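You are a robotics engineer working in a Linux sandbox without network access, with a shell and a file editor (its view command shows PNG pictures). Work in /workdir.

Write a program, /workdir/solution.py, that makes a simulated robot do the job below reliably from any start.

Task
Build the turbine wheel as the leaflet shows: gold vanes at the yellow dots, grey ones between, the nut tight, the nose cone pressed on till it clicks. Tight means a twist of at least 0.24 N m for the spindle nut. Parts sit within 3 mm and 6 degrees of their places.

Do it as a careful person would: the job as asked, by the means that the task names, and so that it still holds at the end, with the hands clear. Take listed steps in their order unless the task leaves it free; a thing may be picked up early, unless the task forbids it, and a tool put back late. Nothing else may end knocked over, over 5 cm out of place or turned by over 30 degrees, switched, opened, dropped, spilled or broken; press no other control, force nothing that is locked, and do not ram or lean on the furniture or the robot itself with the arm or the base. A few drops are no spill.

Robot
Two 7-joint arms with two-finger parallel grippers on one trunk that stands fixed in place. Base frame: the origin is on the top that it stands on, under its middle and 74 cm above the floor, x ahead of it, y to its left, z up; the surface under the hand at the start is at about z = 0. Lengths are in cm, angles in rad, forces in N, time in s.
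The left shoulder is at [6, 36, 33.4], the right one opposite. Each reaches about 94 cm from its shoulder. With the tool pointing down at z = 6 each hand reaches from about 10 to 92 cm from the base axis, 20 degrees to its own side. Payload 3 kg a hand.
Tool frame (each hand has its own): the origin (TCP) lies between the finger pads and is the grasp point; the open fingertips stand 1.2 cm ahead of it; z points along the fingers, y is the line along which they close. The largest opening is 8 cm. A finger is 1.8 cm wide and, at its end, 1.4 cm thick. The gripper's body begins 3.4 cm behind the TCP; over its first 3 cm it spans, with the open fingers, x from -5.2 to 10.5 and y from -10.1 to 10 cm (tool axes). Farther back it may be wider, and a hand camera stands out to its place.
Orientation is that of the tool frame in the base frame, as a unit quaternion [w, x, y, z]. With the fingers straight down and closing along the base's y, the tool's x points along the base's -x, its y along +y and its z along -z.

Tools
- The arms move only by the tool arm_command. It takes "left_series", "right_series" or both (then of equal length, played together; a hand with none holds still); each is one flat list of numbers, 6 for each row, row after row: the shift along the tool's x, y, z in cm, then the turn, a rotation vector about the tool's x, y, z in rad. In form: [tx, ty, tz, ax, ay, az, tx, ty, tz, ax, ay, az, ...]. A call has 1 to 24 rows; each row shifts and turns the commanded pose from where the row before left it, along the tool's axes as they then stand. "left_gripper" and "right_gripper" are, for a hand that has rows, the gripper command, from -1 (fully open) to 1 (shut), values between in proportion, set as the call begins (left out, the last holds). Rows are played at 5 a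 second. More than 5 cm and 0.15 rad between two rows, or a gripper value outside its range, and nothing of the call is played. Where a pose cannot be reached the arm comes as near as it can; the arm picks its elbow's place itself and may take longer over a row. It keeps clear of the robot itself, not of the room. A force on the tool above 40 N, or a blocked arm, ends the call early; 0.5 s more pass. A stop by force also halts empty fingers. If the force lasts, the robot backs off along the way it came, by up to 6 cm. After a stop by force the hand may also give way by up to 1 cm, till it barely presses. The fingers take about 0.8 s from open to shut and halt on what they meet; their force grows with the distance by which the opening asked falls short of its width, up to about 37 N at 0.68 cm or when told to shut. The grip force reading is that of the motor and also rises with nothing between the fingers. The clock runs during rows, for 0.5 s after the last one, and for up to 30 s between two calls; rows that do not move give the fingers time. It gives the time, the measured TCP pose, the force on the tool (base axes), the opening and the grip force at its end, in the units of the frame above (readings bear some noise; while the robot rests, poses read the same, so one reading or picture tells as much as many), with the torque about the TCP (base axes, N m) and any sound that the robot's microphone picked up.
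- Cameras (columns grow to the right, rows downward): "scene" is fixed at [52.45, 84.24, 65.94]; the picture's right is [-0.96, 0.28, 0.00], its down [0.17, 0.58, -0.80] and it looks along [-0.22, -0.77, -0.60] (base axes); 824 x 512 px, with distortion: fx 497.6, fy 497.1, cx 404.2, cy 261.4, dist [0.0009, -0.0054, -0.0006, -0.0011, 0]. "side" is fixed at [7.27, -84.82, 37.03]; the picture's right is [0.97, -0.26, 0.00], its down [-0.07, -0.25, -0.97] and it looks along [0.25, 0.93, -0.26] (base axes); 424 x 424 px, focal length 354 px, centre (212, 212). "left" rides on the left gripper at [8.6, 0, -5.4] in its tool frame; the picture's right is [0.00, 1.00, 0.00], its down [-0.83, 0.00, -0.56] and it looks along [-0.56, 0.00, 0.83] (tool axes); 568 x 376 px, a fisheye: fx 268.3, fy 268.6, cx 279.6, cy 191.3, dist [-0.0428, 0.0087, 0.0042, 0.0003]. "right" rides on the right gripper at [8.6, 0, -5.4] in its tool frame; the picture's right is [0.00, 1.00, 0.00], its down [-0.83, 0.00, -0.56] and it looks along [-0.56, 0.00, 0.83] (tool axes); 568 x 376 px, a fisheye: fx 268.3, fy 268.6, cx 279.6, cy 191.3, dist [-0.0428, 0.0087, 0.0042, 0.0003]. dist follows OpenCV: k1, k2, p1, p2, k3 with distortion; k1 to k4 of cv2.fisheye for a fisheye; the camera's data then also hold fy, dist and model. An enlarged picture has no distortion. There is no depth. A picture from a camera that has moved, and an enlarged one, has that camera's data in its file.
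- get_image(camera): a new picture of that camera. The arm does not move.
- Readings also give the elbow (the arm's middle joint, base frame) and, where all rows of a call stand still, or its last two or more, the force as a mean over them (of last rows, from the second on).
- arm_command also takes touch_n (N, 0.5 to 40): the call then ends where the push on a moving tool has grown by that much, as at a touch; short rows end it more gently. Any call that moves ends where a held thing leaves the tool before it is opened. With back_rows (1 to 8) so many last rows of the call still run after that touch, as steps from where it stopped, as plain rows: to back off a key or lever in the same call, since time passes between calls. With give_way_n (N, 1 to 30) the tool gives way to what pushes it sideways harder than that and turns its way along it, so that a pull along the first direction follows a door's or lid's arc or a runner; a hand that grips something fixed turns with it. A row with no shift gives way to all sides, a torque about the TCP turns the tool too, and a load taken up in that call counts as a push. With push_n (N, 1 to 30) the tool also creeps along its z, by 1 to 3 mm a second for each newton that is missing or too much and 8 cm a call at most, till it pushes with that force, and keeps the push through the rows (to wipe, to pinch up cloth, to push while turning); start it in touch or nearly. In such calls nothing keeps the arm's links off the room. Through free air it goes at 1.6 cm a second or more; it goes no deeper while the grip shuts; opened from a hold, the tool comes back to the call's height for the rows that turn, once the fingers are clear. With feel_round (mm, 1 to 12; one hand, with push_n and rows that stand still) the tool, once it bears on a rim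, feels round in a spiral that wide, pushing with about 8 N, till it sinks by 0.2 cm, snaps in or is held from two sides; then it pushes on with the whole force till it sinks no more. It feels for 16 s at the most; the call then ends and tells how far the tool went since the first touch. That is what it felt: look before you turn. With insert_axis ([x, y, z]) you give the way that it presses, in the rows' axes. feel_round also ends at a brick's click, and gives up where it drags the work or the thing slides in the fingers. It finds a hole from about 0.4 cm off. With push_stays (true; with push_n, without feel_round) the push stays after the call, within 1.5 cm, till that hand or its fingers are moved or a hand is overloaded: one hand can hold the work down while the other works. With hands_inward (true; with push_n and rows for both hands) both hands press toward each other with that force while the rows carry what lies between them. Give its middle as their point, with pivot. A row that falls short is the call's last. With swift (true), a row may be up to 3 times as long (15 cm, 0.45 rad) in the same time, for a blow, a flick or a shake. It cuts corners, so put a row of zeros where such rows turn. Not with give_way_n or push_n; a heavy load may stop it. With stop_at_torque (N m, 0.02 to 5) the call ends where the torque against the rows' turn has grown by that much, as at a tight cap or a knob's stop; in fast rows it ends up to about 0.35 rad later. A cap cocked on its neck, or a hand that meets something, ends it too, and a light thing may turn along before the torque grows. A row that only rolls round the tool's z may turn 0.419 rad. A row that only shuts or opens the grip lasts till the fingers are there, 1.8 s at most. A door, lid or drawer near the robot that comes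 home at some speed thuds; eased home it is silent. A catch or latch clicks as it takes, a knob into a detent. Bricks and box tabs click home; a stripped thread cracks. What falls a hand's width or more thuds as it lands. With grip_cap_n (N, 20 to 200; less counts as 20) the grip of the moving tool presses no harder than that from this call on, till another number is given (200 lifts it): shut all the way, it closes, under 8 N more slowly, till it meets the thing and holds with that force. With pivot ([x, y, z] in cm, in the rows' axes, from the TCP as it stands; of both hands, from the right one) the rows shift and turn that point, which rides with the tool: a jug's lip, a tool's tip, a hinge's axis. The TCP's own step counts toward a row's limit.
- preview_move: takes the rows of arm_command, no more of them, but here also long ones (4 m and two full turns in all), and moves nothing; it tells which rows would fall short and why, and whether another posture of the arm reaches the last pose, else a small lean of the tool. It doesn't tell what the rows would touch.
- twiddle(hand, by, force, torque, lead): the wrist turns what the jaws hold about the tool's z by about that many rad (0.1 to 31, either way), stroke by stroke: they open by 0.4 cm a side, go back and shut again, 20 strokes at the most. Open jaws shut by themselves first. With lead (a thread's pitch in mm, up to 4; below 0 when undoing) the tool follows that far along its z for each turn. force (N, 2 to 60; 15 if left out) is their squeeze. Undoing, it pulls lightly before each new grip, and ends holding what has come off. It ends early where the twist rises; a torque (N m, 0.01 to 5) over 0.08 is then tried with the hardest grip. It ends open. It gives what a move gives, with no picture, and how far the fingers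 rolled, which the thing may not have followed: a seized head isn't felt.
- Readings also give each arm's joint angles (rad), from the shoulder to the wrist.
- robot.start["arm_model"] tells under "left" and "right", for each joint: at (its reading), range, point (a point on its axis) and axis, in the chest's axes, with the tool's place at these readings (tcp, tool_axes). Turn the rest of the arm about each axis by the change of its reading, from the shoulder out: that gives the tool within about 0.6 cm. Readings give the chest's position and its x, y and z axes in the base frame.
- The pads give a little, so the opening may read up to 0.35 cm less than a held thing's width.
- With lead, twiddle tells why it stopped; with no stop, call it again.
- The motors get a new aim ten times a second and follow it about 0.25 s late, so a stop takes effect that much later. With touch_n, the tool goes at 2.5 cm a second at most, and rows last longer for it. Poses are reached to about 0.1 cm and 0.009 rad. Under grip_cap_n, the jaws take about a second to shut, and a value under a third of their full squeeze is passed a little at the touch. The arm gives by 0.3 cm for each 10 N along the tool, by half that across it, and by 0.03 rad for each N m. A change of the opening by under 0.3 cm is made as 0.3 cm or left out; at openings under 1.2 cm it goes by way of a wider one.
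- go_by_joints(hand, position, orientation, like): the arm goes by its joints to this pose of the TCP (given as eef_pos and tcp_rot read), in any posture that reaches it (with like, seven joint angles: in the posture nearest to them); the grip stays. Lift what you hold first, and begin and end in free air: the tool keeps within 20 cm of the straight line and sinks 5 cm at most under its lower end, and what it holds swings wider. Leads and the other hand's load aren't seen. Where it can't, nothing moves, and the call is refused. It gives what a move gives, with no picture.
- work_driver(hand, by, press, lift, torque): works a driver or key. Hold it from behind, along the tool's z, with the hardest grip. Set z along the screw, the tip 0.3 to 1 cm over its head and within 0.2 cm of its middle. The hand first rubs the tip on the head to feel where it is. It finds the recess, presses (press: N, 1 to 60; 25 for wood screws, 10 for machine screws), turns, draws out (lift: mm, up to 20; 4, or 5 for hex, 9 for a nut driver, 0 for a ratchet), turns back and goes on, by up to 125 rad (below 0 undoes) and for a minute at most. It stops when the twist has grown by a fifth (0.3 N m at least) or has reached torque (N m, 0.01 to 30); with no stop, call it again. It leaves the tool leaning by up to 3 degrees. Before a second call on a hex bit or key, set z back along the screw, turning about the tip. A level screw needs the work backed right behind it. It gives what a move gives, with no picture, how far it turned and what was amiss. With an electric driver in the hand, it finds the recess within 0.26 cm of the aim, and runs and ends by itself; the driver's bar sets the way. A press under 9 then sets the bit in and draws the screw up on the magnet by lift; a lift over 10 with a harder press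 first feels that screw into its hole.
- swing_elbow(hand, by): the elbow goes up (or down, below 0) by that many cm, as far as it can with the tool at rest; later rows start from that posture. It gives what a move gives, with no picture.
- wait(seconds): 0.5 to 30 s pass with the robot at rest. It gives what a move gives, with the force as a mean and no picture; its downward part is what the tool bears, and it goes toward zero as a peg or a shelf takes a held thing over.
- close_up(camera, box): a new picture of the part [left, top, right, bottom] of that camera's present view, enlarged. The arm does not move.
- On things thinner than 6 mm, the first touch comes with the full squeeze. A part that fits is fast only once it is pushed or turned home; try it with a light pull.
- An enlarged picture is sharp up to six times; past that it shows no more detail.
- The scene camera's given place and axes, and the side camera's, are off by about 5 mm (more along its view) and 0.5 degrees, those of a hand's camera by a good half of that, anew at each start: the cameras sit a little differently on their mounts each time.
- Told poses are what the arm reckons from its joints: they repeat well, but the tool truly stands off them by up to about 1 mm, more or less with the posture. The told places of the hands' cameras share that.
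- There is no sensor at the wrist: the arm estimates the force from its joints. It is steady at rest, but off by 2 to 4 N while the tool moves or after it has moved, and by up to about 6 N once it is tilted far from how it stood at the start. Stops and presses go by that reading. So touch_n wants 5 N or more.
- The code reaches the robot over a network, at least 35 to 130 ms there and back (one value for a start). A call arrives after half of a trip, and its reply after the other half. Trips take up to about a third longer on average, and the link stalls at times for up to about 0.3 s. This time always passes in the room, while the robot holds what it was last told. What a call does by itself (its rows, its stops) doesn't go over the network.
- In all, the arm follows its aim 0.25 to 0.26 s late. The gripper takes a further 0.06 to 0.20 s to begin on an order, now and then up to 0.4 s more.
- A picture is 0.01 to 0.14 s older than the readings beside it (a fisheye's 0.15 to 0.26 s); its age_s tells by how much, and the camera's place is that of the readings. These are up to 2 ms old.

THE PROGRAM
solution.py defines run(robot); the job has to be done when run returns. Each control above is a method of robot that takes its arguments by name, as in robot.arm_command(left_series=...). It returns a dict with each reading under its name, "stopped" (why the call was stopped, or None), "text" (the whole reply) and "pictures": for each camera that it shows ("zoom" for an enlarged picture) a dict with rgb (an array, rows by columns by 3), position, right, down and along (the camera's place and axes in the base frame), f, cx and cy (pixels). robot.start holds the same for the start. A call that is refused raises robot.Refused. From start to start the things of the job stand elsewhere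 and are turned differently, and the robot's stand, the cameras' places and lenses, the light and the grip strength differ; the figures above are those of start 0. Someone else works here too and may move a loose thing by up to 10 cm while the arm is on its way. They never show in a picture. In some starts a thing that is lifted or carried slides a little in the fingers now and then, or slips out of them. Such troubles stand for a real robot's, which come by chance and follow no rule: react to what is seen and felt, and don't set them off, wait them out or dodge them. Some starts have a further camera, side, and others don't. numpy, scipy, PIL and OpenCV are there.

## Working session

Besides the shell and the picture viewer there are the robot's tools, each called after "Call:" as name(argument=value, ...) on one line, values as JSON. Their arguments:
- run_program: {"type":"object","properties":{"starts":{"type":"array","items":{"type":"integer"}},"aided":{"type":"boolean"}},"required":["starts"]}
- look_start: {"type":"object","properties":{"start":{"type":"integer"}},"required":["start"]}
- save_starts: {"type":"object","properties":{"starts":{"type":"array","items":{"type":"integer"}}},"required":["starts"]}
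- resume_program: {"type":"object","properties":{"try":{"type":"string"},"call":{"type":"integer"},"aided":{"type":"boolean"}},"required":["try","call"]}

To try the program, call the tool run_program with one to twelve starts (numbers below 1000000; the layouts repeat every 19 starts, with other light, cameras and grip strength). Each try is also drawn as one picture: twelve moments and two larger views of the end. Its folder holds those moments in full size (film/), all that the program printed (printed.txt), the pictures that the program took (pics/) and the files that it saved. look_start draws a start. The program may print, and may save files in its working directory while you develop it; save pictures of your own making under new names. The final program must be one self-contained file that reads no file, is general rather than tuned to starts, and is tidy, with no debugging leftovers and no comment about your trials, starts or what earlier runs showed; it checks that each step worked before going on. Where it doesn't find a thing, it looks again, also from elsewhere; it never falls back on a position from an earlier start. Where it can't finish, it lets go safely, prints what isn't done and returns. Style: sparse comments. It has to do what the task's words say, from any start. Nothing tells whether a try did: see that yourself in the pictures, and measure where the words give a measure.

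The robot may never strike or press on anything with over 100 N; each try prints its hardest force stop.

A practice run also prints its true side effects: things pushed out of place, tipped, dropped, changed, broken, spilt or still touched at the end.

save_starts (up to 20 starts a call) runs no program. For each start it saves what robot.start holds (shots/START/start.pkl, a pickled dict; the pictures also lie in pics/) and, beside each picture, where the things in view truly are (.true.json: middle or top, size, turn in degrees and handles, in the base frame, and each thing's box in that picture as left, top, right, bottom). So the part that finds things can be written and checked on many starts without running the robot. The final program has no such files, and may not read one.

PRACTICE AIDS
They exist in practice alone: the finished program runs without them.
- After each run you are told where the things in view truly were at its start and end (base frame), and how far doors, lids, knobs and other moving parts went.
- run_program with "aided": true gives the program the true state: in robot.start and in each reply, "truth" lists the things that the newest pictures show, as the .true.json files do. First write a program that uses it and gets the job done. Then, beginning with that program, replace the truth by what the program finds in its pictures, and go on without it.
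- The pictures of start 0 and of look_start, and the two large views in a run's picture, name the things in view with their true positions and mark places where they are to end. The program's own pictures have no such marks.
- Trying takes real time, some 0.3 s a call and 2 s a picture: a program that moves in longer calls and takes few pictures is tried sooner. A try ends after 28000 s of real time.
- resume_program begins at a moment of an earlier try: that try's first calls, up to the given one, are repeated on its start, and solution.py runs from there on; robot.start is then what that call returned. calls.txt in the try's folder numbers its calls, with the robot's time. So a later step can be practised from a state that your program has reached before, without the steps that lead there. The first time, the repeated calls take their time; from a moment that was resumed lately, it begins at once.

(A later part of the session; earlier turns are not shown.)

```bash
cd /workdir; cat src/f_*.py src/g_*.py
```

```text
class Setback(Exception):
    """A step did not work; it can be tried again."""


Reach = namedtuple('Reach', 'cost hand posture park goal')
ROLLS = np.arange(-3.6, 2.06, 0.025)
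PARKS = [np.array([turn - out, -0.4, -turn, 2.25, -0.35 * np.sin(turn), 1.0, -0.8])
         for out in (1.25, 1.7) for turn in (0.0, 0.5, -0.5, 1.0, -1.0, 1.5)]
WIDE, FINE, ROOMY = 1.5, 0.25, 4.0


class Hand:
    """One arm with its gripper and camera."""

    def __init__(self, name, robot):
        self.name, self.robot = name, robot
        self.arm = Arm(name, robot.start)
        self.room = self.other = self.load = self.grip = self.mat_tint = None
        self.mount = MOUNT
        self.park, self.last, self.failed, self.heard = None, None, [], ''
        self.random = np.random.default_rng(0)
        self.read(robot.start)
        self.aim, self.settled = self.tool, True

    def read(self, reply):
        w, x, y, z = reply[self.name + '_tcp_rot']
        self.tool = pose(reply[self.name + '_eef_pos'], Rotation.from_quat([x, y, z, w]).as_rotvec())
        self.q = np.array(reply[self.name + '_joint angles'])
        self.opening = reply[self.name + '_opening']
        self.force, self.twist = np.array(reply[self.name + '_force']), reply[self.name + '_ft_torque'][2]

    def call(self, control, **arguments):
        reply = getattr(self.robot, control)(**arguments)
        self.read(reply)
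        self.settled = control == 'wait'
        self.heard += str(reply.get('heard') or '')
        return reply

    def rows(self, goal, step, turn=0.13):
        shift, rotation = goal[:3, 3] - self.aim[:3, 3], turn_of(inv(self.aim) @ goal)
        n = int(np.clip(np.ceil(max(norm(shift) / step, norm(rotation) / turn) - 1e-6), 1, 24))
        rows = [np.r_[(self.aim @ pose(turn=rotation * i / n))[:3, :3].T @ shift, rotation] / n for i in range(n)]
        return {self.name + '_series': np.ravel(rows).tolist()}

    def can_slide(self, goal):
        return 'every row is in reach' in self.robot.preview_move(**self.rows(goal, 2))['text']

    def slide(self, goal, step=3.0, turn=0.13, **options):
        """A straight move. Rows count from the commanded pose, which is kept in aim."""
        start = self.aim
        reply = self.call('arm_command', **self.rows(goal, step, turn), **options)
        self.aim = goal
        if "on the row's line" in (reply['stopped'] or ''):
            line = goal[:3, 3] - start[:3, 3]
            s = np.clip((self.tool[:3, 3] - start[:3, 3]) @ line / max(line @ line, 1e-9), 0, 1)
            self.aim = pose(start[:3, 3] + s * line, turn_of(start @ pose(turn=s * turn_of(inv(start) @ goal))))
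        elif reply['stopped']:
            self.aim = self.tool
        return reply

    def jaws(self, width):
        """Opens to this width; 0 grips with the full force."""
        reply = self.call('arm_command', **{self.name + '_series': [0] * 6, self.name + '_gripper': 1 - min(width, 8) / 4})
        if reply['stopped']:
            self.aim = self.tool
        return reply

    def look(self, point, radius):
        """An enlarged picture of the ball of this radius round a point."""
        if not self.settled:
            self.call('wait', seconds=0.5)
        x, y, z = apply(inv(self.tool @ self.mount), point)
        centre = FISHEYE_CENTRE + FISHEYE_F * np.arctan2(np.hypot(x, y), z) * np.array([x, y]) / max(np.hypot(x, y), 1e-6)
        half = np.clip(FISHEYE_F * np.arctan2(radius, norm([x, y, z])), 48, 140)
        centre = np.clip(centre, half, np.array([568, 376]) - half)
        box = np.r_[centre - half, centre + half].round().astype(int).tolist()
        return View(self.robot.close_up(camera=self.name, box=box)['pictures']['zoom'], self)

    def other_balls(self, park):
        return self.other.arm.balls(park) + [0, 0, 0, 2]

    def reach(self, path, boxes, scenery, hover_boxes=None):
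        """The best posture at the first pose of a straight path, and a place for the other arm; or None."""
        path, room = np.array(path), self.room
        high = self.arm.postures(path[0], ROLLS)
        low = self.arm.postures(path[-1], ROLLS) if len(path) > 1 else high
        body_gap = box_gap(path, boxes, room.body, ROOMY)
        if not len(high) or not len(low) or body_gap < 0 or room.hand_gap(path, boxes, scenery) < FINE:
            return None
        if room.hand_gap(path[0], boxes if hover_boxes is None else hover_boxes, scenery) < WIDE:
            return None
        jump = cdist(high, low, 'chebyshev')
        pairs = np.stack([high, low[jump.argmin(1)]], 1)
        cost = self.arm.strain(pairs).mean(1) + 0.5 * jump.min(1) + 0.05 * np.abs(high - self.q).sum(1)
        usable = (jump.min(1) < 0.8) & (self.arm.slack(pairs).min(1) > 0.06)
        pairs, cost = pairs[usable], cost[usable] + 0.25 * (ROOMY - body_gap)
        link_gap = room.link_gap(self.arm, pairs).min(1) if len(pairs) else np.zeros(0)
        if not (link_gap > 0).any():
            return None
        cost = np.where(link_gap > 0, cost + 0.2 * np.maximum(ROOMY - link_gap, 0), np.inf)
        failures = [(np.exp(-(offset(f.goal, path[-1])[:3] ** 2).sum() / 16 - norm(f.goal[:3, 2] - path[-1, :3, 2]) ** 2 / 0.05), f)
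                    for f in self.failed]
        cost += sum(like * (0.4 + 1.5 * (np.abs(pairs[:, 0] - f.posture).max(1) < 0.3)) for like, f in failures)
        links, best = self.arm.balls(pairs)[:, :, :13], None
        for park in sorted(PARKS, key=lambda p: p is not self.other.park):
            others = self.other_balls(park)
            gap = np.minimum(ball_gap(links, others).min(1), box_gap(path, boxes, others, 8))
            total = np.where(gap > 0.5, cost, np.inf) + 0.2 * (park is not self.other.park) + 0.2 * np.maximum(8 - gap, 0)
            total += sum(0.15 * like for like, f in failures if f.park is park)
            if total.min() < (best.cost if best else np.inf):
                best = Reach(total.min(), self, pairs[total.argmin(), 0], park, path[-1])
            if best and best.cost <= cost.min() + 0.2:
                break
        return best

    def vantage(self, point, distance, pitches, yaws):
        """The best posture from which the camera has a free view of a point."""
        boxes, scenery, found = hand_boxes(8, self.load), self.room.scenery(), []
        for pitch, yaw in product(pitches, yaws):
            T = downward(yaw, pitch)
            eye = point - distance * apply(T, SIGHT)
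            T[:3, 3] = eye - apply(T, MOUNT[:3, 3])
            if not in_the_way(eye, point, np.vstack([self.room.body - [0, 0, 0, 1.5], self.room.leaflet])):
                found.append(self.reach([T], boxes, scenery))
        return min(filter(None, found), key=lambda r: r.cost, default=None)

    def route(self, goal, barred):
        """Postures that lead to the goal by straight lines in joint space, clear of everything."""
        room, arm = self.room, self.arm
        boxes, scenery, others = hand_boxes(self.opening, self.load), room.scenery(), self.other_balls(self.other.q)
        nodes = [self.q, goal]

        @cache
        def gaps(i, j):
            a, b = nodes[i], nodes[j]
            q = np.linspace(a, b, 2 + int(np.abs(b - a) @ [25, 25, 25, 25, 15, 15, 5]))
            T = arm.tool(q)
            return np.array([room.link_gap(arm, q).min(), ball_gap(arm.balls(q)[:, :13], others).min(),
                             box_gap(T, boxes, np.vstack([room.body, others]), ROOMY), room.hand_gap(T, boxes, scenery) - WIDE])

        def clear(i, j, margin):
            need = np.min([[margin, margin, margin, 0]] + [gaps(k, k) for k in (i, j) if k < 2], 0) - 0.1
            return (gaps(i, j) > need).all() and not any(np.allclose([nodes[i], nodes[j]], edge, atol=0.02) for edge in barred)

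        for stage, margin in enumerate((3, 3, 3, 2, 1, 0, 0, 0, 0, 0)):
            weights = cdist(nodes, nodes, 'chebyshev') + 0.3 * cdist(nodes, nodes, 'cityblock') + 0.3
            while (before := shortest_path(weights, indices=0, return_predecessors=True)[1])[1] >= 0:
                chain = [1]
                while chain[0]:
                    chain.insert(0, before[chain[0]])
                blocked = next((edge for edge in zip(chain, chain[1:]) if not clear(*edge, margin)), None)
                if not blocked:
                    return [nodes[i] for i in chain[1:]]
                weights[blocked] = np.inf
            for s, height in product((0, 0.5, 1), (room.floor + 21, room.floor + 31)):
                q = self.q + s * (goal - self.q) + self.random.normal(0, 0.1 * stage, 7)
                T = pose([*self.random.normal(0, 2 * stage, 2), 0]) @ arm.tool(q)
                T[2, 3] = max(T[2, 3], height)
                options = arm.postures(T, ROLLS)
                options = options[arm.slack(options) > 0.1]
                if len(options):
                    nodes.append(options[norm(options - q).argmin()])
        raise Setback(f'no free way for the {self.name} arm')

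    def hop(self, q):
        """Goes along a straight line in joint space: by halves if it is long or refused, the last bit by a slide."""
        tcp = self.arm.tool(np.linspace(self.q, q, 9))[:, :3, 3]
        if norm(tcp - np.linspace(tcp[0], tcp[-1], 9)).max() > 14 or tcp[:, 2].min() < tcp[[0, -1], 2].min() - 3.5:
            self.hop((self.q + q) / 2)
        T = self.arm.tool(q)
        x, y, z, w = Rotation.from_matrix(T[:3, :3]).as_quat()
        try:
            reply = self.call('go_by_joints', hand=self.name, position=T[:3, 3].tolist(),
                              orientation=[w, x, y, z], like=q.tolist())
            self.aim = self.tool if reply['stopped'] else T
        except self.robot.Refused:
            if norm(offset(self.tool, T) * np.repeat([1, 16], 3)) > 10:
                self.hop((self.q + q) / 2)
                return self.hop(q)
            if not self.can_slide(T):
                raise
            reply = self.slide(T)
        if reply['stopped']:
            raise Setback(reply['stopped'])

    def travel(self, goal):
        self.park, barred = None, []
        for _ in range(3):
            for q in self.route(goal, barred):
                try:
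                    self.hop(q)
                except self.robot.Refused:
                    barred.append([self.q, q])
                    break
            else:
                return
        raise Setback(f'the robot finds no way for the {self.name} arm')

    def go_park(self, park):
        if park is not self.park:
            self.travel(park)
            self.park = park

    def go(self, reach):
        self.last, self.other.last = reach, None
        self.other.go_park(reach.park)
        self.travel(reach.posture)

    def note_failure(self):
        """Makes the last way taken, and ways like it, less attractive."""
        self.failed += [self.last] if self.last else []
        self.last = None


class GiveUp(Exception):
    """The job cannot be finished."""


SURVEY = [(42, 0), (42, 30), (42, -30), (16, -22), (16, 22), (36, -56), (12, -56), (36, 58), (12, 56), (16, 0)]
ROUND = np.arange(12) * PI / 6


class Bench:
    """The two hands, and what they have seen of the table."""

    def __init__(self, robot):
        self.hands = [Hand(name, robot) for name in ('left', 'right')]
        self.room = Room([hand.arm.shoulder for hand in self.hands])
        for hand, other in zip(self.hands, self.hands[::-1]):
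            hand.room, hand.other = self.room, other
        self.cells = np.stack(np.meshgrid(np.arange(-20, 91.0), np.arange(-90, 91.0), [0.0]), -1)[:, :, 0]
        self.mat = np.zeros(self.cells.shape[:2], np.float32)
        self.random = np.random.default_rng(1)
        self.upset = set()

    def view_of(self, point, distance, radius, pitches, yaws=ROUND, hands=None):
        """Takes a hand's camera to where it sees a point; None if there is no such place."""
        for pitch in pitches:
            found = filter(None, (hand.vantage(point, distance, [pitch], yaws) for hand in hands or self.hands))
            for reach in sorted(found, key=lambda r: r.cost + 0.3 * (r.hand.park is not None)):
                try:
                    reach.hand.go(reach)
                except Setback:
                    reach.hand.note_failure()
                    continue
                return reach.hand.look(point, radius)
        return None

    def overhead(self, spot, hands=None):
        """A view from above. The mat's map gets 1 where it has shown and -1 where something else has."""
        view = self.view_of(np.array([*spot[:2], 0.0]), 46, 23, (0.38, 0.15, 0.6, -0.1, 0.8), hands=hands)
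        if view:
            self.mat[view.shows(view.project(self.cells), 25) & (self.mat == 0)] = -1
            self.mat[view.has('mat', self.cells)] = 1
        return view

    def spots(self):
        """Places to look down on: all over the table, then all over again from other angles."""
        return SURVEY + [np.add(spot, self.random.uniform(-11, 11, 2)) for spot in SURVEY]

    def find_leaflet(self):
        """Its foot is a straight edge of its width, with mat in front of it and at both ends."""
        half, best = Room.LEAFLET[0] / 2, (2.0, None)
        grid = level(np.stack(np.meshgrid(*[np.arange(-28, 29.0)] * 2), -1).reshape(-1, 2), 0)
        for yaw in np.arange(-0.6, 0.61, 0.03):
            x, y = apply(flat(0, 0, 0, -yaw), grid)[:, :2].T.reshape(2, 57, 57)
            front, under = (abs(x + 1.5) < 1.5) & (abs(y) < half), (abs(x - 2.5) < 2.5) & (abs(y) < half)
            ends, beyond = under & (abs(y) > half - 3), (abs(x - 2.5) < 2.5) & (abs(abs(y) - half - 1.5) < 1.5)
            kernel = sum(k * m / m.sum() for k, m in ((1, front), (-0.5, under), (-0.5, ends), (1, beyond)))
            merit = cv2.filter2D(self.mat, -1, kernel, borderType=cv2.BORDER_CONSTANT)
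            if merit.max() > best[0]:
                best = merit.max(), flat(*self.cells.reshape(-1, 3)[merit.argmax()], yaw)
        return best[1]

    def find_fixtures(self):
        views, stands = [], []
        for spot in self.spots():
            view = self.overhead(spot)
            if view:
                views.append(view)
                stands = stands or detect(view, [STAND])
            foot = self.find_leaflet() if len(views) >= 3 else None
            if stands and foot is not None:
                self.room.built.append(stands[0])
                self.room.set_leaflet(foot)
                return views
        raise GiveUp('the stand or the leaflet is not to be seen')

    def calibrate(self):
        """Finds how each camera sits on its hand, and the stand's exact place, from views all round it."""
        stand, sightings = self.room.built[0], []
        point = apply(stand.place, (0, 0, 5))
        moves = nudges((0, 1, 0.17), (1, 1, 0.17), (2, 0.6, 0.3))
        for i, hand in enumerate(self.hands):
            for k in range(8):
                if sum(j == i for j, *_ in sightings) == 4:
                    break
                yaws = k * PI / 2 + (k > 3) * PI / 4 + np.array([0, 0.3, -0.3])
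                view = self.view_of(point, 21, 9, [(0.05, 0.4), (0.4, 0.05)][k % 2], yaws, [hand])
                if not view:
                    continue
                fit = view.locate(STAND.shape, stand.place, moves, FREE)
                if not sightings:
                    fit = view.locate(STAND.shape, fit.place, nudges((5, PI / 3, 0.02)), FREE)
                    stand.place = flat(*stand.place[:3, 3], yaw_of(fit.place))
                if fit.score > 0.45:
                    doubt = np.linalg.inv(fit.weight) + np.diag(np.repeat([0.04, 0.001], 3) ** 2)
                    sightings.append((i, view.tool, inv(view.camera) @ fit.place, np.linalg.inv(np.linalg.cholesky(doubt))))
            if sum(j == i for j, *_ in sightings) < 2:
                raise GiveUp(f'the {hand.name} camera gets no good view of the stand')

        def misses(x):
            mounts, place = [MOUNT @ pose(m[:3], m[3:]) for m in x[3:].reshape(2, 6)], flat(x[0], x[1], 0, x[2])
            return np.concatenate([scale @ offset(seen, inv(tool @ mounts[i]) @ place) for i, tool, seen, scale in sightings]
                                  + [x[3:] / np.tile(np.repeat([0.3, 0.006], 3), 2)])

        x = least_squares(misses, np.r_[stand.place[:2, 3], yaw_of(stand.place), np.zeros(12)], loss='soft_l1', f_scale=2).x
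        stand.place = flat(x[0], x[1], 0, x[2])
        for hand, m in zip(self.hands, x[3:].reshape(2, 6)):
            hand.mount = MOUNT @ pose(m[:3], m[3:])

    def note(self, view):
        """Brings the list of loose parts up to date with a view from above."""
        room = self.room
        seen = [t for t in detect(view, ORDER, self.upset) if ball_gap(level([t.middle], 0), room.body) > -2
                and norm((t.middle - room.built[0].middle)[:2]) > 6.5
                and view.clear(apply(t.place, t.kind.shape.skin), room.built[1:]).mean() > 0.6]
        room.loose = seen + [t for t in room.loose if view.share('mat', t) < 0.95 and not any(overlap(t, s) for s in seen)]

    def lacking(self, kinds):
        things = self.room.loose + self.room.built + [hand.load for hand in self.hands if hand.load]
        return [kind for kind in kinds if sum(t.kind is kind for t in things) < len(kind.seats)]

    def look_again(self, spot):
        view = self.overhead(spot)
        if view:
            self.note(view)

    def search(self, kinds, spots):
        for spot in spots:
            if self.lacking(kinds):
                self.look_again(spot)

    def survey(self):
        views = self.find_fixtures()
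        self.calibrate()
        for view in views:
            self.note(view)
        self.search(ORDER, self.spots()[len(views):])
```

```bash
cd /workdir; cat src/h_*.py
```

```text
Pick = namedtuple('Pick', 'reach thing place grip path')
Put = namedtuple('Put', 'reach seat place path')
Builder = namedtuple('Builder', 'effort hand grip')
TAKE_GAP, LEAVE_GAP, TOUCH = 1.3, 0.75, 8
# How far a held part may have slid: the jaws leave it only one plane to move in.
HELD = np.array([0.15, 0.1, 0.1, 0.02, 0.04, 0.05])
SLID = np.array([1, 0.1, 1, 0.02, 0.5, 0.05])
PLACED = np.array([0.1, 0.1, 0.06, 0.003, 0.003, 0.01])
MOUNTED = np.array([0.1, 0.1, 0.06, 0.01, 0.01, 0.06])
SEATED = np.array([0.15, 0.1, 0.5, 0.05, 0.05, 0.05])
SLIDES = nudges((0, 0.9, 0.13), (2, 0.9, 0.13), (4, 0.5, 0.07))


def cost_of(pick):
    return pick.reach.cost + 0.5 * lean_of(pick.path[-1])


class Job(Bench):
    def __init__(self, robot):
        super().__init__(robot)
        self.robot = robot
        self.hosts, self.taken, self.to_check = {}, set(), []

    def seat_place(self, kind, seat):
        return self.hosts[kind.host].place @ kind.seats[seat]

    def seated(self, kind, seat):
        return Thing(kind, self.seat_place(kind, seat) @ (DROOP if kind.shape is VANE else np.eye(4)))

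    def free_seats(self, kind):
        return [seat for seat in range(len(kind.seats)) if (kind, seat) not in self.taken]

    def finished_wheel(self):
        things = [self.hosts[STAND]] + [self.seated(kind, seat) for kind in ORDER for seat in range(len(kind.seats))]
        return np.vstack([self.room.leaflet] + [level(apply(t.place, t.kind.shape.skin), 0) for t in things])

    def holder(self):
        return next((hand for hand in self.hands if hand.load), None)

    def ways_down(self, hand, kind, place, hold, scenery):
        """The best straight way between a hover and a hold on a part that stands at this place."""
        tool, load = place @ hold.tool, Thing(kind, inv(hold.tool))
        boxes = hand_boxes(hold.width + TAKE_GAP, load)
        for out in ((0, 0, 8), -9 * tool[:3, 2], (0, 0, 13)):
            path = [pose(s * np.array(out)) @ tool for s in np.linspace(1, 0, 9)]
            reach = hand.reach(path, boxes[:-1], scenery, boxes)
            if reach and box_gap(np.array(path[:-1]), boxes[-1:], scenery) > 0.1:
                return reach, path
        return None, None

    def picks(self, thing, grips, hands, scenery=None):
        scenery = self.room.scenery(without=thing) if scenery is None else scenery
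        for hold, hand, spin in product(grips, hands, thing.kind.spins if thing.upright else [np.eye(4)]):
            place = thing.place @ spin
            reach, path = self.ways_down(hand, thing.kind, place, hold, scenery)
            if reach:
                yield Pick(reach, thing, place, hold, path)

    def way_in(self, kind, place, held):
        """The tool's straight way from its hover to where it lets a part go at this place."""
        tool = place @ inv(held)
        end = max(tool[2, 3] + 0.03, LET_GO.get(kind, 0))
        start = tool[2, 3] + (4.2 + 5 * lean_of(tool) if kind.shape is VANE else SPINDLE_TIP + 2.6 - place[2, 3])
        return [at_height(tool, z) for z in np.linspace(start, end, 7)]

    def puts(self, hand, kind, hold):
        load, scenery = Thing(kind, inv(hold.tool)), self.room.scenery()
        boxes = hand_boxes(hold.width + LEAVE_GAP, load)
        for seat, spin in product(self.free_seats(kind), kind.spins):
            place = self.seat_place(kind, seat) @ spin
            path = self.way_in(kind, place, load.place)
            reach = hand.reach(path, boxes[:-1], scenery, boxes)
            if reach:
                yield Put(reach, seat, place, path)

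    def builders(self, kind):
        """The hands and grips with which a part of this kind can be brought to a free seat, the best first."""
        efforts = [Builder(min((put.reach.cost for put in self.puts(hand, kind, hold)), default=np.inf)
                           + 3 * lean_of(hold.tool), hand, hold) for hand, hold in product(self.hands, kind.grips)]
        return sorted((b for b in efforts if b.effort < np.inf), key=lambda b: b.effort)

    def best_shift(self, things):
        """The best pick that serves to move one of these parts, or to turn it toward the right way up."""
        picks = []
        for rank, thing in product((0, 1), things):
            best = min(map(cost_of, picks), default=np.inf)
            for grips in thing.spare_grips()[rank:rank + 1] if best > (1.5, 2.5)[rank] else ():
                picks += self.picks(thing, grips, self.hands)
        return min(picks, key=cost_of, default=None)

    def plan(self, kind):
        """The next pick. It builds a part in, unless it is much safer to move the part first."""
        things, builders = [t for t in self.room.loose if t.kind is kind], self.builders(kind)
        if not builders:
            raise Setback(f'the seat of the {kind.name} is out of reach')
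        options = [(b.effort - builders[0].effort + pick.reach.cost, pick) for b, t in product(builders, things)
                   if t.upright for pick in self.picks(t, [b.grip], [b.hand])]
        ways = {t: len({pick.reach.hand for _, pick in options if pick.thing is t}) for t in things}
        cost, pick = min(options, key=lambda o: o[0] + 0.3 * ways[o[1].thing], default=(np.inf, None))
        shift = self.best_shift([t for t in things if not ways[t]] or things) if cost > 3 else None
        if shift and cost_of(shift) + 2 < cost:
            return shift
        if not pick:
            self.to_check += [t.middle for t in things]
            raise Setback(f'the {kind.name} is out of reach')
        return pick

    def steer(self, hand, goal, view, **options):
        """Slides so that the tool, as it stood for this view, comes to the goal."""
        goal = goal @ inv(view.tool) @ view.aim
        if not hand.can_slide(goal):
            raise Setback(f'the {hand.name} arm cannot go on from this posture')
        return hand.slide(goal, **options)

    def lost(self, kind, near, what):
        """The setback of a part that has to be looked for anew, and may have fallen over."""
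        self.upset.add(kind)
        self.to_check.append(near)
        return Setback(f'the {kind.name} {what}')

    def check_load(self, hand):
        if hand.load and hand.opening < hand.grip.width - 0.7:
            kind, hand.load = hand.load.kind, None
            raise self.lost(kind, hand.tool[:2, 3], 'slipped out of the fingers')

    def take(self, pick):
        hand, thing, kind = pick.reach.hand, pick.thing, pick.thing.kind
        hand.jaws(pick.grip.width + TAKE_GAP)
        hand.go(pick.reach)
        view = hand.look(thing.middle, kind.radius + 2)
        place = recognise(view, Thing(kind, pick.place), self.room.built, kind in self.upset)
        others = [t for t in self.room.built + self.room.loose if t is not thing]
        if place is None or view.share(kind.colour, Thing(kind, place), others) < 0.35:
            self.room.loose.remove(thing)
            raise self.lost(kind, thing.middle, 'is not where it was')
        thing.place = place
        path = np.array([place @ inv(pick.place) @ T for T in pick.path])
        gap = self.room.hand_gap(path, hand_boxes(hand.opening), self.room.scenery(without=thing))
        if gap < FINE - 0.15 or norm(offset(pick.place, place)[3:]) > 0.4:
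            raise Setback(f'the {kind.name} needs another grip')
        self.steer(hand, path[0], view)
        hover = hand.aim
        reply = self.steer(hand, path[4], view, step=2)
        if not reply['stopped']:
            reply = self.steer(hand, path[-1], view, step=0.4, touch_n=TOUCH)
        if not reply['stopped']:
            hand.jaws(0)
            if abs(hand.opening - pick.grip.width + 0.1) < 0.25:
                held = inv(hand.tool) @ place
                held[1, 3] = inv(pick.grip.tool)[1, 3]
                hand.load, hand.grip = Thing(kind, held), pick.grip
                self.room.loose.remove(thing)
            else:
                hand.jaws(pick.grip.width + TAKE_GAP)
        hand.slide(hover, step=1.5)
        if not hand.load:
            raise self.lost(kind, thing.middle, 'was missed by the fingers')
        self.check_load(hand)

    def spare_spots(self, kind, scenery):
        """Places on bare mat, the roomy ones that both arms reach with ease first."""
        stand = self.hosts[STAND].place[:3, 3]
        bare = cv2.distanceTransform(np.uint8(self.mat > 0), cv2.DIST_L2, 3)
        spots = self.cells[::4, ::4][bare[::4, ::4] > kind.radius + 2]
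        free = cdist(spots, scenery[:, :3]).min(1) - kind.radius
        reach = cdist(spots[:, :2], [hand.arm.shoulder[:2] for hand in self.hands])
        lacks = [32 - reach.min(1), 0.3 * (reach.max(1) - 65), 24 - norm(spots), 7 - free, 22 - norm(spots - stand)]
        awkward = np.maximum(lacks, 0).sum(0)
        usable = (free > 2.5) & (norm(spots - stand) > 12 + kind.radius)
        return spots[usable][np.argsort(awkward[usable])]

    def way_aside(self, hand):
        """Where the held part can be stood so that it is easy to take up again, and the way there."""
        kind, scenery = hand.load.kind, self.room.scenery()
        hold, later = Grip(inv(hand.load.place), hand.grip.width), np.vstack([scenery, self.finished_wheel()])
        rest = kind.grounded(hand.grip.lay)
        rest = raised(rest, max(0.05, lowest_tcp(lean_of(rest @ hold.tool)) - (rest @ hold.tool)[2, 3]))
        grips = {b.hand: [b.grip] for b in self.builders(kind)[::-1]}

        def next_cost(thing, taker):
            holds = grips.get(taker, []) if thing.upright else thing.spare_grips()[0]
            return min((pick.reach.cost for pick in self.picks(thing, holds, [taker], later)), default=8)

        best = (np.inf, None, None, None)
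        for i, spot in enumerate(self.spare_spots(kind, scenery)[:100]):
            for yaw in ROUND:
                place = flat(*spot, yaw) @ rest
                reach, path = self.ways_down(hand, kind, place, hold, scenery)
                if reach and reach.cost < best[0]:
                    thing = Thing(kind, flat(*spot, yaw_of(place)) if tilt_of(place) < 0.5 else place)
                    costs = [next_cost(thing, taker) for taker in self.hands]
                    best = min(best, (reach.cost + min(costs) + 0.2 * max(costs), thing, reach, path), key=lambda o: o[0])
            if best[0] < 2.5 + 0.1 * i:
                break
        if best[0] == np.inf:
            raise Setback(f'there is no room to put the {kind.name} down')
        return best[1:]

    def set_aside(self, hand):
        thing, reach, path = self.way_aside(hand)
        hand.go(reach)
        self.check_load(hand)
        hand.slide(path[4], step=2)
        hand.slide(path[-1], step=0.3, touch_n=TOUCH)
        self.check_load(hand)
        if norm(hand.tool[:3, 3] - path[-1][:3, 3]) > 1:
            hand.slide(path[0], step=1.5)
            self.mat[norm(self.cells - thing.place[:3, 3]) < 3] = -1
            raise Setback(f'something is in the way of the {thing.kind.name}')
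        hand.load = None
        hand.jaws(hand.grip.width + TAKE_GAP)
        self.room.loose.append(thing)
        self.to_check.append(thing.middle)
        hand.slide(path[0], step=1.5)

    def see_load(self, hand, view):
        """Measures how the part sits in the fingers now."""
        load = hand.load
        guess = view.tool @ load.place
        firm = view.fit(load.kind.shape, guess, HELD, reaches=(10, 6, 4, 3))
        slid = view.locate(load.kind.shape, guess, SLIDES, SLID)
        fit = slid if slid.score > firm.score + 0.06 else firm
        if fit.score < 0.3:
            raise Setback(f'the {load.kind.name} is not to be made out in the fingers')
        load.place = inv(view.tool) @ fit.place

    def see_host(self, kind, view):
        host = self.hosts[kind.host]
        screens = [t for t in self.room.built if t is not host]
        if view.hand.load:
            screens.append(Thing(kind, view.tool @ view.hand.load.place))
        fit = view.fit(host.kind.shape, host.place, PLACED if host.kind is STAND else MOUNTED, screens)
        return fit.place if fit.score > 0.25 else host.place

    def look_over(self, hand, kind):
        """One picture of both the fingers and the wheel."""
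        eye, host = (hand.tool @ hand.mount)[:3, 3], self.hosts[kind.host].place
        P = np.vstack([apply(hand.tool @ hand.load.place, kind.shape.skin) if hand.load else hand.tool[:3, 3],
                       apply(host, level(polygon(5.5, 12), 1))]) - eye
        P /= norm(P)[:, None]
        middle = (P.min(0) + P.max(0)) / 2
        return hand.look(eye + middle, norm(middle) * np.tan(np.arccos((P @ middle).min() / norm(middle)) + 0.04))

    def line_up(self, hand, put):
        """Corrects the hover till the part is seen right over its seat. Gives the last view and the way in."""
        kind = hand.load.kind
        spin = inv(self.hosts[kind.host].place) @ put.place
        for _ in range(4):
            view = self.look_over(hand, kind)
            self.check_load(hand)
            self.see_load(hand, view)
            path = np.array(self.way_in(kind, self.see_host(kind, view) @ spin, hand.load.place))
            if self.room.hand_gap(path, hand_boxes(hand.opening + LEAVE_GAP), self.room.scenery()) < 0:
                break
            error = offset(view.tool, path[0])
            self.steer(hand, path[0], view, step=1)
            if norm(error[:3]) < 0.3 and norm(error[3:]) < 0.05:
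                return view, path
        raise Setback(f'the {kind.name} does not line up')

    def choose_put(self, hand):
        """Seats that the other hand cannot reach go first. The nut needs room for the wrist to roll both ways."""
        kind = hand.load.kind
        puts = list(self.puts(hand, kind, hand.grip))
        if not puts:
            raise Setback(f'no seat is in reach with this hold on the {kind.name}')
        rival = {put.seat for put in self.puts(hand.other, kind, hand.grip)} if len(kind.seats) > 1 else ()
        return min(puts, key=lambda p: p.reach.cost + (p.seat in rival) + (kind is NUT) * abs(p.reach.posture[6] + 0.8))

    def fit_in(self, hand):
        kind, put = hand.load.kind, self.choose_put(hand)
        hand.go(put.reach)
        self.check_load(hand)
        view, path = self.line_up(hand, put)
        hover, hand.heard = hand.aim, ''
        for _ in range(2):
            reply = self.steer(hand, path[-1], view, step=0.25, touch_n=TOUCH)
            self.check_load(hand)
            if not reply['stopped'] or hand.tool[2, 3] - path[-1, 2, 3] < 0.45:
                break
        else:
            hand.slide(hover, step=1)
            raise Setback(f'the {kind.name} caught on the way in')
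        centred = path[-1] @ hand.load.place @ kind.grips[0].tool @ inv(view.tool) @ view.aim
        hand.load = None
        hand.jaws(hand.grip.width + LEAVE_GAP)
        tight = kind is not NUT or self.screw_nut(hand, centred)
        hand.slide(at_height(hand.aim, hover[2, 3]), step=1.5)
        clicked = kind is not CONE or self.press_cone(hand, centred)
        thing = self.inspect(hand, kind, put.seat)
        self.room.built.append(thing)
        if not tight or not clicked:
            raise GiveUp('the nose cone does not click' if tight else 'the nut does not come tight')
        self.taken.add((kind, put.seat))
        if kind is DISC:
            self.hosts[DISC] = thing

    def screw_nut(self, hand, centred):
        """Runs the nut down, lightly at first. True once it is felt to be tight."""
        hand.slide(at_height(centred, LET_GO[NUT]), step=0.3, touch_n=TOUCH)
        for squeeze in (15, 15, 40, 40, 40, 40):
            hand.call('twiddle', hand=hand.name, by=31, force=squeeze, torque=TIGHT + 0.03, lead=PITCH_MM)
            hand.aim = hand.tool
            if squeeze > 15 and self.nut_twist(hand, at_height(centred, NUT.seats[0][2, 3] + 1.45)) >= TIGHT:
                return True
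        return False

    def nut_twist(self, hand, centred):
        """The twist that the nut bears in slow strokes with the full grip."""
        loose, twists = hand.grip.width + LEAVE_GAP, []
        hand.jaws(loose)
        hand.slide(centred, step=0.3)
        for _ in range(3):
            hand.slide(centred @ flat(0, 0, 0, -0.15))
            hand.jaws(0)
            on_nut = hand.opening > hand.grip.width - 0.7
            hand.slide(centred @ flat(0, 0, 0, 0.15), turn=0.04)
            twist = hand.twist
            hand.jaws(loose)
            twists.append((twist - hand.twist) * on_nut)
        return np.median(twists)

    def press_cone(self, hand, centred):
        """Presses on the cone's tip with the shut fingers, harder step by step, till it clicks."""
        tip = at_height(centred, CONE.seats[0][2, 3] + CONE.high[2] + 1.4)
        hand.slide(raised(tip, 2.5))
        hand.jaws(0)
        for push in (28, 32, 35):
            if 'snap' in hand.heard:
                break
            hand.slide(tip, step=0.2, touch_n=TOUCH)
            start, unloaded = hand.aim, hand.force[2]
            for depth in np.arange(0.15, 2.3, 0.15):
                reply = hand.slide(raised(start, -depth), step=0.1)
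                if reply['stopped'] or 'snap' in hand.heard or hand.force[2] - unloaded > push:
                    break
            hand.slide(raised(tip, 2.5), step=1)
        return 'snap' in hand.heard

    def inspect(self, hand, kind, seat):
        """The part in its seat. One that is not seen there stays a loose part."""
        hand.jaws(8)
        view = self.look_over(hand, kind)
        thing = self.seated(kind, seat)
        wanted = self.see_host(kind, view) @ inv(self.hosts[kind.host].place) @ thing.place
        fit = view.locate(kind.shape, wanted, nudges((2, 0.2, 0.1)), SEATED, self.room.built)
        error = offset(wanted, fit.place)
        if fit.score < 0.45 or view.share(kind.colour, Thing(kind, fit.place), self.room.built) < 0.5:
            fit = view.locate(kind.shape, raised(wanted, 3), nudges((2, 3, 0.1), (4, 0.2, 0.05)), FREE, self.room.built)
        elif norm(error[:3]) < 0.25 and norm(error[3:5]) < 0.09:
            return thing
        if fit.score > 0.45:
            self.room.loose.append(Thing(kind, fit.place))
        raise self.lost(kind, thing.middle, 'is not in its seat')

    def make_room(self):
        """Takes up one part that the growing wheel would put out of reach. False if there is none."""
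        wheel, stand = self.finished_wheel(), self.hosts[STAND].place[:3, 3]
        for thing in self.room.loose:
            near = thing.kind not in (SLEEVE, DISC) and norm(thing.middle - stand) < 24
            if near and not (thing.upright and any(self.picks(thing, thing.kind.grips, self.hands, wheel))):
                shift = self.best_shift([thing])
                if shift:
                    self.take(shift)
                    return True
        return False

    def fetch(self, kind):
        """Takes up a part of this kind. False if all its seats are filled."""
        if not self.free_seats(kind):
            return False
        if not any(t.kind is kind for t in self.room.loose):
            self.upset.add(kind)
            self.search([kind], self.spots())
        if not any(t.kind is kind for t in self.room.loose):
            raise Setback(f'a {kind.name} is nowhere to be seen')
        self.take(self.plan(kind))
        return True

    def persist(self, take_next, tries=15):
        """Takes parts up and disposes of them till there is none left. A hold that fails twice is given up."""
        setbacks = with_this_hold = 0
        for _ in range(80):
            try:
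                hand = self.holder()
                if hand:
                    self.check_load(hand)
                    buildable = any(hand.grip is hold for hold in hand.load.kind.grips)
                    (self.fit_in if buildable and with_this_hold < 2 else self.set_aside)(hand)
                with_this_hold = 0
                while self.to_check:
                    self.look_again(self.to_check.pop())
                if not take_next():
                    return
            except (Setback, self.robot.Refused) as setback:
                print(f'Trying again: {setback}.')
                setbacks, with_this_hold = setbacks + 1, with_this_hold + 1
                for hand in self.hands:
                    hand.note_failure()
                if setbacks > tries:
                    raise GiveUp(setback)
        raise GiveUp('no headway')

    def prepare(self):
        self.survey()
        self.hosts[STAND] = self.room.built[0]
        self.hosts[DISC] = self.seated(DISC, 0)

    def build(self):
        self.persist(self.make_room)
        for kind in ORDER:
            self.persist(lambda: self.fetch(kind))

    def let_go(self, hand):
        """Stands what a hand still holds on the mat, or else on whatever is right below it."""
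        for _ in range(3):
            with suppress(Setback, self.robot.Refused):
                if hand.load:
                    self.set_aside(hand)
        if hand.load:
            start, hand.load = hand.aim, None
            hand.slide(at_height(start, 1.5), touch_n=TOUCH)
            hand.jaws(hand.grip.width + LEAVE_GAP)
            hand.slide(start)

    def withdraw(self):
        for hand in self.hands:
            self.let_go(hand)
        for hand, park in product(self.hands, PARKS):
            with suppress(Setback, self.robot.Refused):
                if hand.park is None:
                    hand.go_park(park)


def run(robot):
    job = Job(robot)
    try:
        job.prepare()
        job.build()
        print('The turbine wheel is built.')
    except (GiveUp, Setback, robot.Refused) as reason:
        print(f'Not finished: {reason}. Not done:', ', '.join(kind.name for kind in ORDER if job.free_seats(kind)))
    job.withdraw()
```

```bash
cd /workdir; cat dev/trace.py dev/load.py dev/mk.sh dev/rep.py dev/ed.py
```

```text
import pickle,time,traceback
np.set_printoptions(precision=3,suppress=True,linewidth=200,legacy="1.25")
LOG=open('trace.txt','w'); VIEWS=[]; DEPTH=[0]
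def log(*a): print(*a,file=LOG,flush=True)
def _wrap(cls,name,after=None,before=None):
    f=getattr(cls,name)
    def g(self,*a,**k):
        if before: before(self,*a,**k)
        r=f(self,*a,**k)
        if after: after(self,r,*a,**k)
        return r
    setattr(cls,name,g)
NC=[0]
def _call(h,r,control,**a):
    extra={k:v for k,v in a.items() if 'series' not in k and k not in('like','orientation','position','hand')}
    log(f"  t={r['time']:.0f} {h.name[0]} {control[:7]} {extra} -> {h.tool[:3,3]} F{h.force} M{h.twist} o={h.opening} g={r[h.name+'_finger_force']}",'STOP '+r['stopped'] if r['stopped'] else '','HEARD '+str(r.get('heard')) if r.get('heard') else '')
_wrap(Hand,'call',_call)
_hc=Hand.call; NOW=[0]; HOPS=[]
def _hc2(h,control,**a):
    q0=h.q.copy()
    try:
        r=_hc(h,control,**a); NOW[0]=r['time']
        if control=='go_by_joints': HOPS.append((h.name,q0,np.array(a['like']),h.other.q.copy(),h.q.copy(),h.opening))
        return r
    except h.robot.Refused as e:
        if control=='go_by_joints': HOPS.append((h.name,q0,np.array(a['like']),h.other.q.copy(),None,h.opening))
        log('  REFUSED',h.name,control,e,'q',h.q,'to',np.array(a.get('like',0)),np.array(a.get('position',0))); raise
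Hand.call=_hc2
import io,zlib
def _consts(robot): return [robot,STAND,*ORDER,*PARKS]+[g for k in ORDER for g in k.grips]
def _dump(job):
    ids={id(c):i for i,c in enumerate(_consts(job.hands[0].robot))}; cl={Job:'Job',Hand:'Hand',Arm:'Arm',Room:'Room',Thing:'Thing',Grip:'Grip',Reach:'Reach'}
    class P(pickle.Pickler):
        def persistent_id(s,o): return cl.get(o) if isinstance(o,type) else ids.get(id(o))
    b=io.BytesIO(); P(b).dump(job); return zlib.compress(b.getvalue())
def _undump(data,robot):
    class U(pickle.Unpickler):
        def persistent_load(s,i): return globals()[i] if isinstance(i,str) else _consts(robot)[i]
    return U(io.BytesIO(zlib.decompress(data))).load()
STATES={}
def _save(job,*a):
    job.hands[0].robot.wait(seconds=0.5) if 0 else None
    STATES[NOW[0]]=_dump(job); log('## state',NOW[0])
_wrap(Job,'fetch',None,_save); _wrap(Job,'make_room',None,_save)
def _look(h,v,point,radius):
    v.n=len(VIEWS); v.rec=dict(hand=h.name,jpg=cv2.imencode('.png',v.rgb)[1],f=v.f,centre=v.centre,tool=v.tool,aim=v.aim,opening=v.opening,mount=h.mount,tint=h.mat_tint,fits=[],
        load=h.load and (h.load.kind.name,h.load.place.copy()),built=[(t.kind.name,t.place.copy()) for t in h.room.built])
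    VIEWS.append(v.rec); log(f' view {v.n} f={v.f:.0f} tool-aim',offset(h.aim,v.tool))
_wrap(Hand,'look',_look)
_NAMES={id(k.shape):k.name for k in (STAND,)+ORDER}
def _in(*a,**k): DEPTH[0]+=1
def _fit(what):
    def g(v,r,shape,guess,*a,**k):
        DEPTH[0]-=1
        if DEPTH[0]==0:
            v.rec['fits'].append((what,_NAMES[id(shape)],guess.copy(),r.place.copy(),r.score)); log(f'   {what} {_NAMES[id(shape)]} score {r.score:.2f} off',offset(guess,r.place))
    return g
_wrap(View,'fit',_fit('fit'),_in); _wrap(View,'locate',_fit('locate'),_in)
_detect=detect
def detect(view,kinds,upset=()):
    DEPTH[0]+=1; r=_detect(view,kinds,upset); DEPTH[0]-=1
    log('   detect',view.n,[(t.kind.name,*t.middle[:2].round(1).tolist())+(() if t.upright else ('FALLEN',)) for t in r]); return r
def _cs(h,goal):
    t=h.robot.preview_move(**h.rows(goal,2))['text']
    if 'every row is in reach' not in t: log('  PREVIEW',h.name,'q',h.q,'goal',goal[:3,3],t[:400])
    return 'every row is in reach' in t
Hand.can_slide=_cs
_wrap(Hand,'go',None,lambda h,r: log(f'  go {h.name} cost {r.cost:.2f} q',r.posture,'park',[i for i,p in enumerate(PARKS) if p is r.park]))
for _n in ('take','fit_in','set_aside','make_room','calibrate','inspect','screw_nut','press_cone','fetch','withdraw'):
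    if hasattr(Job,_n): _wrap(Job,_n,None,lambda s,*a,_n=_n,**k: log('==',_n,[getattr(x,'name',None) or (x.thing.kind.name,x.reach.hand.name,x.thing.middle[:2],round(lean_of(x.path[-1]),2),round(x.grip.width,2)) for x in a if hasattr(x,'name') or hasattr(x,'thing')],'cpu',round(time.process_time())))
_wrap(Bench,'survey',lambda s,r: log('stand',s.room.built[0].place[:2,3],np.degrees(yaw_of(s.room.built[0].place)),[offset(MOUNT,h.mount) for h in s.hands]))
_si=Setback.__init__
def _sb(self,*a): log('!! SETBACK',*a); _si(self,*a)
Setback.__init__=_sb
_run=run
def run(robot):
    try: _run(robot)
    except Exception: print(traceback.format_exc()[-1500:]); log(traceback.format_exc())
    finally: pickle.dump(VIEWS,open('views.pkl','wb')); pickle.dump(STATES,open('states.pkl','wb')); pickle.dump(HOPS,open('hops.pkl','wb'))
import glob,pickle,re,sys,time,json
for f in sorted(glob.glob('/workdir/src/*.py')): exec(compile(open(f).read(),f,'exec'))
np.set_printoptions(precision=3,suppress=True,linewidth=190)
class FakeHand:
    def __init__(s,name): s.name=name; s.mount=MOUNT; s.mat_tint=None; s.load=None
def mkview(d,hand):
    hand.tool=hand.aim=d['tool']; hand.opening=d['opening']; R=d['tool'][:3,:3]@MOUNT[:3,:3]
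    return View(dict(rgb=d['rgb'],f=d['f'],cx=d['centre'][0],cy=d['centre'][1],right=R[:,0],down=R[:,1],along=R[:,2]),hand)
def views_of(run):
    hands={n:FakeHand(n) for n in('left','right')}
    D=pickle.load(open(f'/workdir/runs/{run}/views.pkl','rb'))
    return [mkview(d,hands[d['hand']]) for d in D],hands,D
def montage(ims,cols,size,out='/tmp/m.png'):
    ims=[cv2.resize(i,(size,size),interpolation=cv2.INTER_AREA if size<i.shape[0] else cv2.INTER_CUBIC) for i in ims]
    ims+= [ims[0]*0]*(-len(ims)%cols)
    cv2.imwrite(out,np.vstack([np.hstack(ims[i:i+cols]) for i in range(0,len(ims),cols)])[...,::-1])
def draw(v,thing,im=None,screens=(),col=(255,0,0),sc=1):
    im=np.ascontiguousarray(v.rgb.copy()) if im is None else im
    P,_=v.exposed(thing.kind.shape,thing.place,screens)
    for u in v.project(apply(thing.place,P)):
        u=(u+0.5)*sc-0.5
        cv2.circle(im,(int(u[0]*16),int(u[1]*16)),14,col,-1,cv2.LINE_AA,4)
    return im
L=pickle.load(open('/workdir/dev/layouts.pkl','rb'))
def truth(s):
    return json.load(open(f'/workdir/shots/{s%19}/pics/000_scene.true.json'))['things']
def vof(d):
    h=FakeHand(d['hand']); h.mount=d['mount']; h.mat_tint=d['tint']; return mkview(dict(d,rgb=cv2.imdecode(d['jpg'],1)),h)
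KIND={k.name:k for k in (STAND,)+ORDER}
def show(run,idx,cols=4,size=380,which=-1):
    D=pickle.load(open(f'/workdir/runs/{run}/views.pkl','rb')); ims=[]
    for i in idx:
        v=vof(D[i]); im=np.ascontiguousarray(v.rgb.copy())
        for f in D[i]['fits'] if which is None else D[i]['fits'][which:][:1]: draw(v,Thing(KIND[f[1]],f[3]),im)
        cv2.putText(im,str(i),(5,25),0,0.8,(255,255,0),2); ims.append(im)
    montage(ims,cols,size)
def state(run,t):
    import io,zlib
    class Rob:
        class Refused(Exception): pass
    S=pickle.load(open(f'/workdir/runs/{run}/states.pkl','rb')); k=min(S,key=lambda x:abs(x-t))
    C=[Rob(),STAND,*ORDER,*PARKS]+[g for k in ORDER for g in k.grips]
    class U(pickle.Unpickler):
        def persistent_load(s,i): return globals()[i] if isinstance(i,str) else C[i]
    return U(io.BytesIO(zlib.decompress(S[k]))).load()
#!/bin/bash
cd /workdir; cat src/*.py "$@" > solution.py; python3 -c "import ast;ast.parse(open('solution.py').read())"
# rep.py RUNPREFIX: short report of traced runs
import glob,re,sys
for d in sorted(glob.glob(f'/workdir/runs/{sys.argv[1]}_*')):
    L=open(d+'/trace.txt').read().splitlines(); t=0; ev=[]; tw=[]; mode=''; last=None; cpu=0
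    for l in L:
        m=re.match(r'\s+t=(\d+)',l)
        if m: t=int(m[1])
        if l.startswith('=='):
            mode=l.split()[1]; cpu=l.split()[-1]
        if 'SETBACK' in l: ev.append(f'{t}:{l[11:70]}')
        elif 'REFUSED' in l: ev.append('R')
        elif 'STOP' in l: ev.append(f'{t}:{mode} STOP {l.split("STOP")[1][1:40]}')
        if 'HEARD' in l: ev.append(f'{t}:{mode} HEARD{l.split("HEARD")[1][:25]} {re.search(r"F\[.*?\]",l)[0]}')
        if mode=='screw_nut' and m:
            M=float(re.search(r' M([-\d.]+)',l)[1])
            if 'gripper' in l and "': 1.0" not in l and last is not None: tw.append(round(last-M,2))
            last=M
    print(d.split('/')[-1],f't={t} cpu={cpu} shifts={sum(l.startswith("== set_aside") for l in L)} refused={ev.count("R")} twists',tw[1:])
    for e in ev:
        if e!='R': print('    ',e)
def sub(f,a,b):
    s=open(f).read(); assert a in s,(f,a); open(f,'w').write(s.replace(a,b,1))
```

```bash
cd /workdir; grep -n "not in its seat" -B22 -A30 runs/035_start25/trace.txt | cut -c1-220 | head -90
```

```text
622-  t=642 r arm_com {'right_gripper': 1.0} -> [25.92 12.15  2.04] F[ 0.5 -0.4  1.2] M-0.02 o=2.57 g=21.9  
623-  t=644 r arm_com {} -> [26.02 12.17 10.09] F[ 0.8 -0.3 -0.8] M-0.04 o=2.57 g=22.3  
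624-== fit_in ['right'] cpu 39
625-  go right cost 1.67 q [-0.216  1.209  1.463  2.15  -1.359  1.485 -3.35 ] park [0]
626-  t=646 r go_by_j {} -> [32.63  8.43 21.08] F[-0.7  0.1 -0.4] M-0.01 o=2.57 g=21.7  
627-  t=648 r go_by_j {} -> [32.61  8.44 13.16] F[1.9 0.  0.2] M-0.09 o=2.57 g=22.2  
628-  t=649 r wait {'seconds': 0.5} -> [32.61  8.43 13.1 ] F[ 1.2  0.5 -0.4] M-0.06 o=2.57 g=21.9  
629- view 61 f=697 tool-aim [ 0.028  0.002 -0.006 -0.003 -0.     0.001]
630-   fit grey vane score 0.93 off [-0.022 -0.011  0.007  0.001 -0.     0.011]
631-   locate grey vane score 0.93 off [-0.024 -0.011  0.006  0.001 -0.     0.011]
632-   fit disc score 0.73 off [ 0.016 -0.012  0.005  0.001 -0.    -0.026]
633-  t=650 r arm_com {} -> [32.86  8.56 13.19] F[-0.4  0.4 -0.4] M-0.04 o=2.57 g=22.2  
634-  t=655 r arm_com {'touch_n': 8} -> [32.85  8.56  8.03] F[ 0.2 -0.6  0.2] M0.1 o=2.57 g=22.0  
635-  t=656 r arm_com {'right_gripper': 0.16249999999999998} -> [32.85  8.57  8.01] F[-0.2 -0.6  0.3] M0.1 o=3.36 g=0.1  
636-  t=658 r arm_com {} -> [32.84  8.55 13.19] F[ 2.1 -0.1 -0.3] M0.02 o=3.36 g=0.0  
637-== inspect ['right', 'grey vane'] cpu 39
638-  t=659 r arm_com {'right_gripper': -1.0} -> [32.86  8.54 13.18] F[ 1.9  0.  -0.1] M0.01 o=7.99 g=0.1  
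639-  t=660 r wait {'seconds': 0.5} -> [32.86  8.54 13.18] F[ 1.9 -0.1 -0.2] M0.02 o=7.99 g=0.1  
640- view 62 f=854 tool-aim [-0.013 -0.01  -0.034 -0.005 -0.001 -0.001]
641-   fit disc score 0.85 off [ 0.036 -0.025  0.039 -0.001 -0.    -0.024]
642-   locate grey vane score 0.75 off [-0.018  0.004  0.047 -0.001  0.015  0.003]
643-   locate grey vane score 0.74 off [ 0.294  0.005 -2.778 -0.003 -0.032  0.002]
644:!! SETBACK the grey vane is not in its seat
645-  go right cost 0.50 q [ 0.969 -0.535 -0.001  2.602  0.045  0.696 -3.25 ] park [0]
646-  t=662 r go_by_j {} -> [32.87  8.5  20.97] F[-0.5 -0.8  0.1] M-0.05 o=7.99 g=0.1  
647-  t=664 r go_by_j {} -> [26.76 -0.56 12.57] F[0.3 0.6 0.9] M-0.26 o=7.99 g=0.0  
648-  t=667 r go_by_j {} -> [31.02  0.83 37.76] F[-2. -2. -2.] M-0.21 o=7.99 g=0.1  
649-  t=668 r wait {'seconds': 0.5} -> [31.02  0.84 37.74] F[-1.8 -1.8 -2. ] M-0.21 o=7.99 g=0.1  
650- view 63 f=459 tool-aim [-0.01   0.006  0.055  0.002  0.001 -0.002]
651-   detect 63 [('gold vane', 44.8, -4.8), ('grey vane', 13.7, 19.6), ('grey vane', 45.9, -0.9), ('gold vane', 37.7, -8.9), ('gold vane', 44.9, 3.0), ('grey vane', 42.0, 5.8), ('grey vane', 41.7, -7.9)]
652-== fetch ['grey vane'] cpu 42
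653-## state 667.9
654-== take [('grey vane', 'right', array([13.728, 19.612]), 0.3, 2.3)] cpu 42
655-  t=672 r arm_com {'right_gripper': 0.10000000000000009} -> [31.02  0.82 37.79] F[-1.  -1.3 -1.5] M-0.18 o=3.6 g=0.0  
656-  go right cost 0.77 q [ 1.065  0.392  0.346  2.382  0.215  0.137 -0.775] park [0]
657-  t=676 r go_by_j {} -> [14.22 18.37  9.56] F[-0.5 -1.4 -1.3] M-0.01 o=3.6 g=0.1  
658-  t=677 r wait {'seconds': 0.5} -> [14.23 18.37  9.58] F[-0.5 -1.4 -1.3] M-0.01 o=3.6 g=0.0  
659- view 64 f=811 tool-aim [-0.053 -0.025  0.033  0.004 -0.002 -0.001]
660-   locate grey vane score 0.81 off [ 0.033 -0.004 -0.016  0.     0.001 -0.005]
661-  t=678 r arm_com {} -> [14.23 18.37  9.57] F[ 0.  -1.6 -1.3] M0.03 o=3.6 g=0.0  
662-  t=680 r arm_com {} -> [14.25 18.31  5.6 ] F[-1.3 -2.4  0.2] M-0.15 o=3.6 g=0.0  
663-  t=682 r arm_com {'touch_n': 8} -> [14.23 18.24  1.65] F[-0.5 -2.4  0.1] M-0.04 o=3.6 g=0.1  
664-  t=683 r arm_com {'right_gripper': 1.0} -> [14.22 18.24  1.65] F[-0.5 -2.3  0.3] M-0.04 o=2.28 g=22.2  
665-  t=685 r arm_com {} -> [14.25 18.22  9.62] F[-1.3 -2.3 -0.6] M-0.22 o=2.28 g=22.5  
666-== set_aside ['right'] cpu 43
667-  go right cost 0.58 q [ 0.261  0.05   0.126  2.711  0.162  0.666 -2.9  ] park [0]
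668-  t=688 r go_by_j {} -> [33.31 -0.22 21.01] F[-0.9 -0.2 -0.5] M-0.02 o=2.28 g=22.3  
669-  t=690 r go_by_j {} -> [ 37.48 -22.     9.66] F[0.2 1.  0.5] M-0.03 o=2.28 g=22.2  
670-  t=691 r arm_com {} -> [ 37.5  -22.01   5.65] F[ 1.3 -0.9 -0.2] M0.01 o=2.28 g=21.4  
671-  t=695 r arm_com {'touch_n': 8} -> [ 37.44 -21.93   1.77] F[-1.5 -0.4  0.5] M-0.08 o=2.28 g=22.1  
672-  t=696 r arm_com {'right_gripper': 0.10000000000000009} -> [ 37.43 -22.02   1.77] F[ 0.3 -0.5  1.1] M-0.11 o=3.58 g=0.2  
673-  t=698 r arm_com {} -> [ 37.43 -22.04   9.7 ] F[-0.4 -1.7 -0.2] M-0.02 o=3.58 g=0.2  
674-  go right cost 0.34 q [ 0.374 -0.265  0.08   2.195 -0.007  1.59  -0.075] park [0]
```

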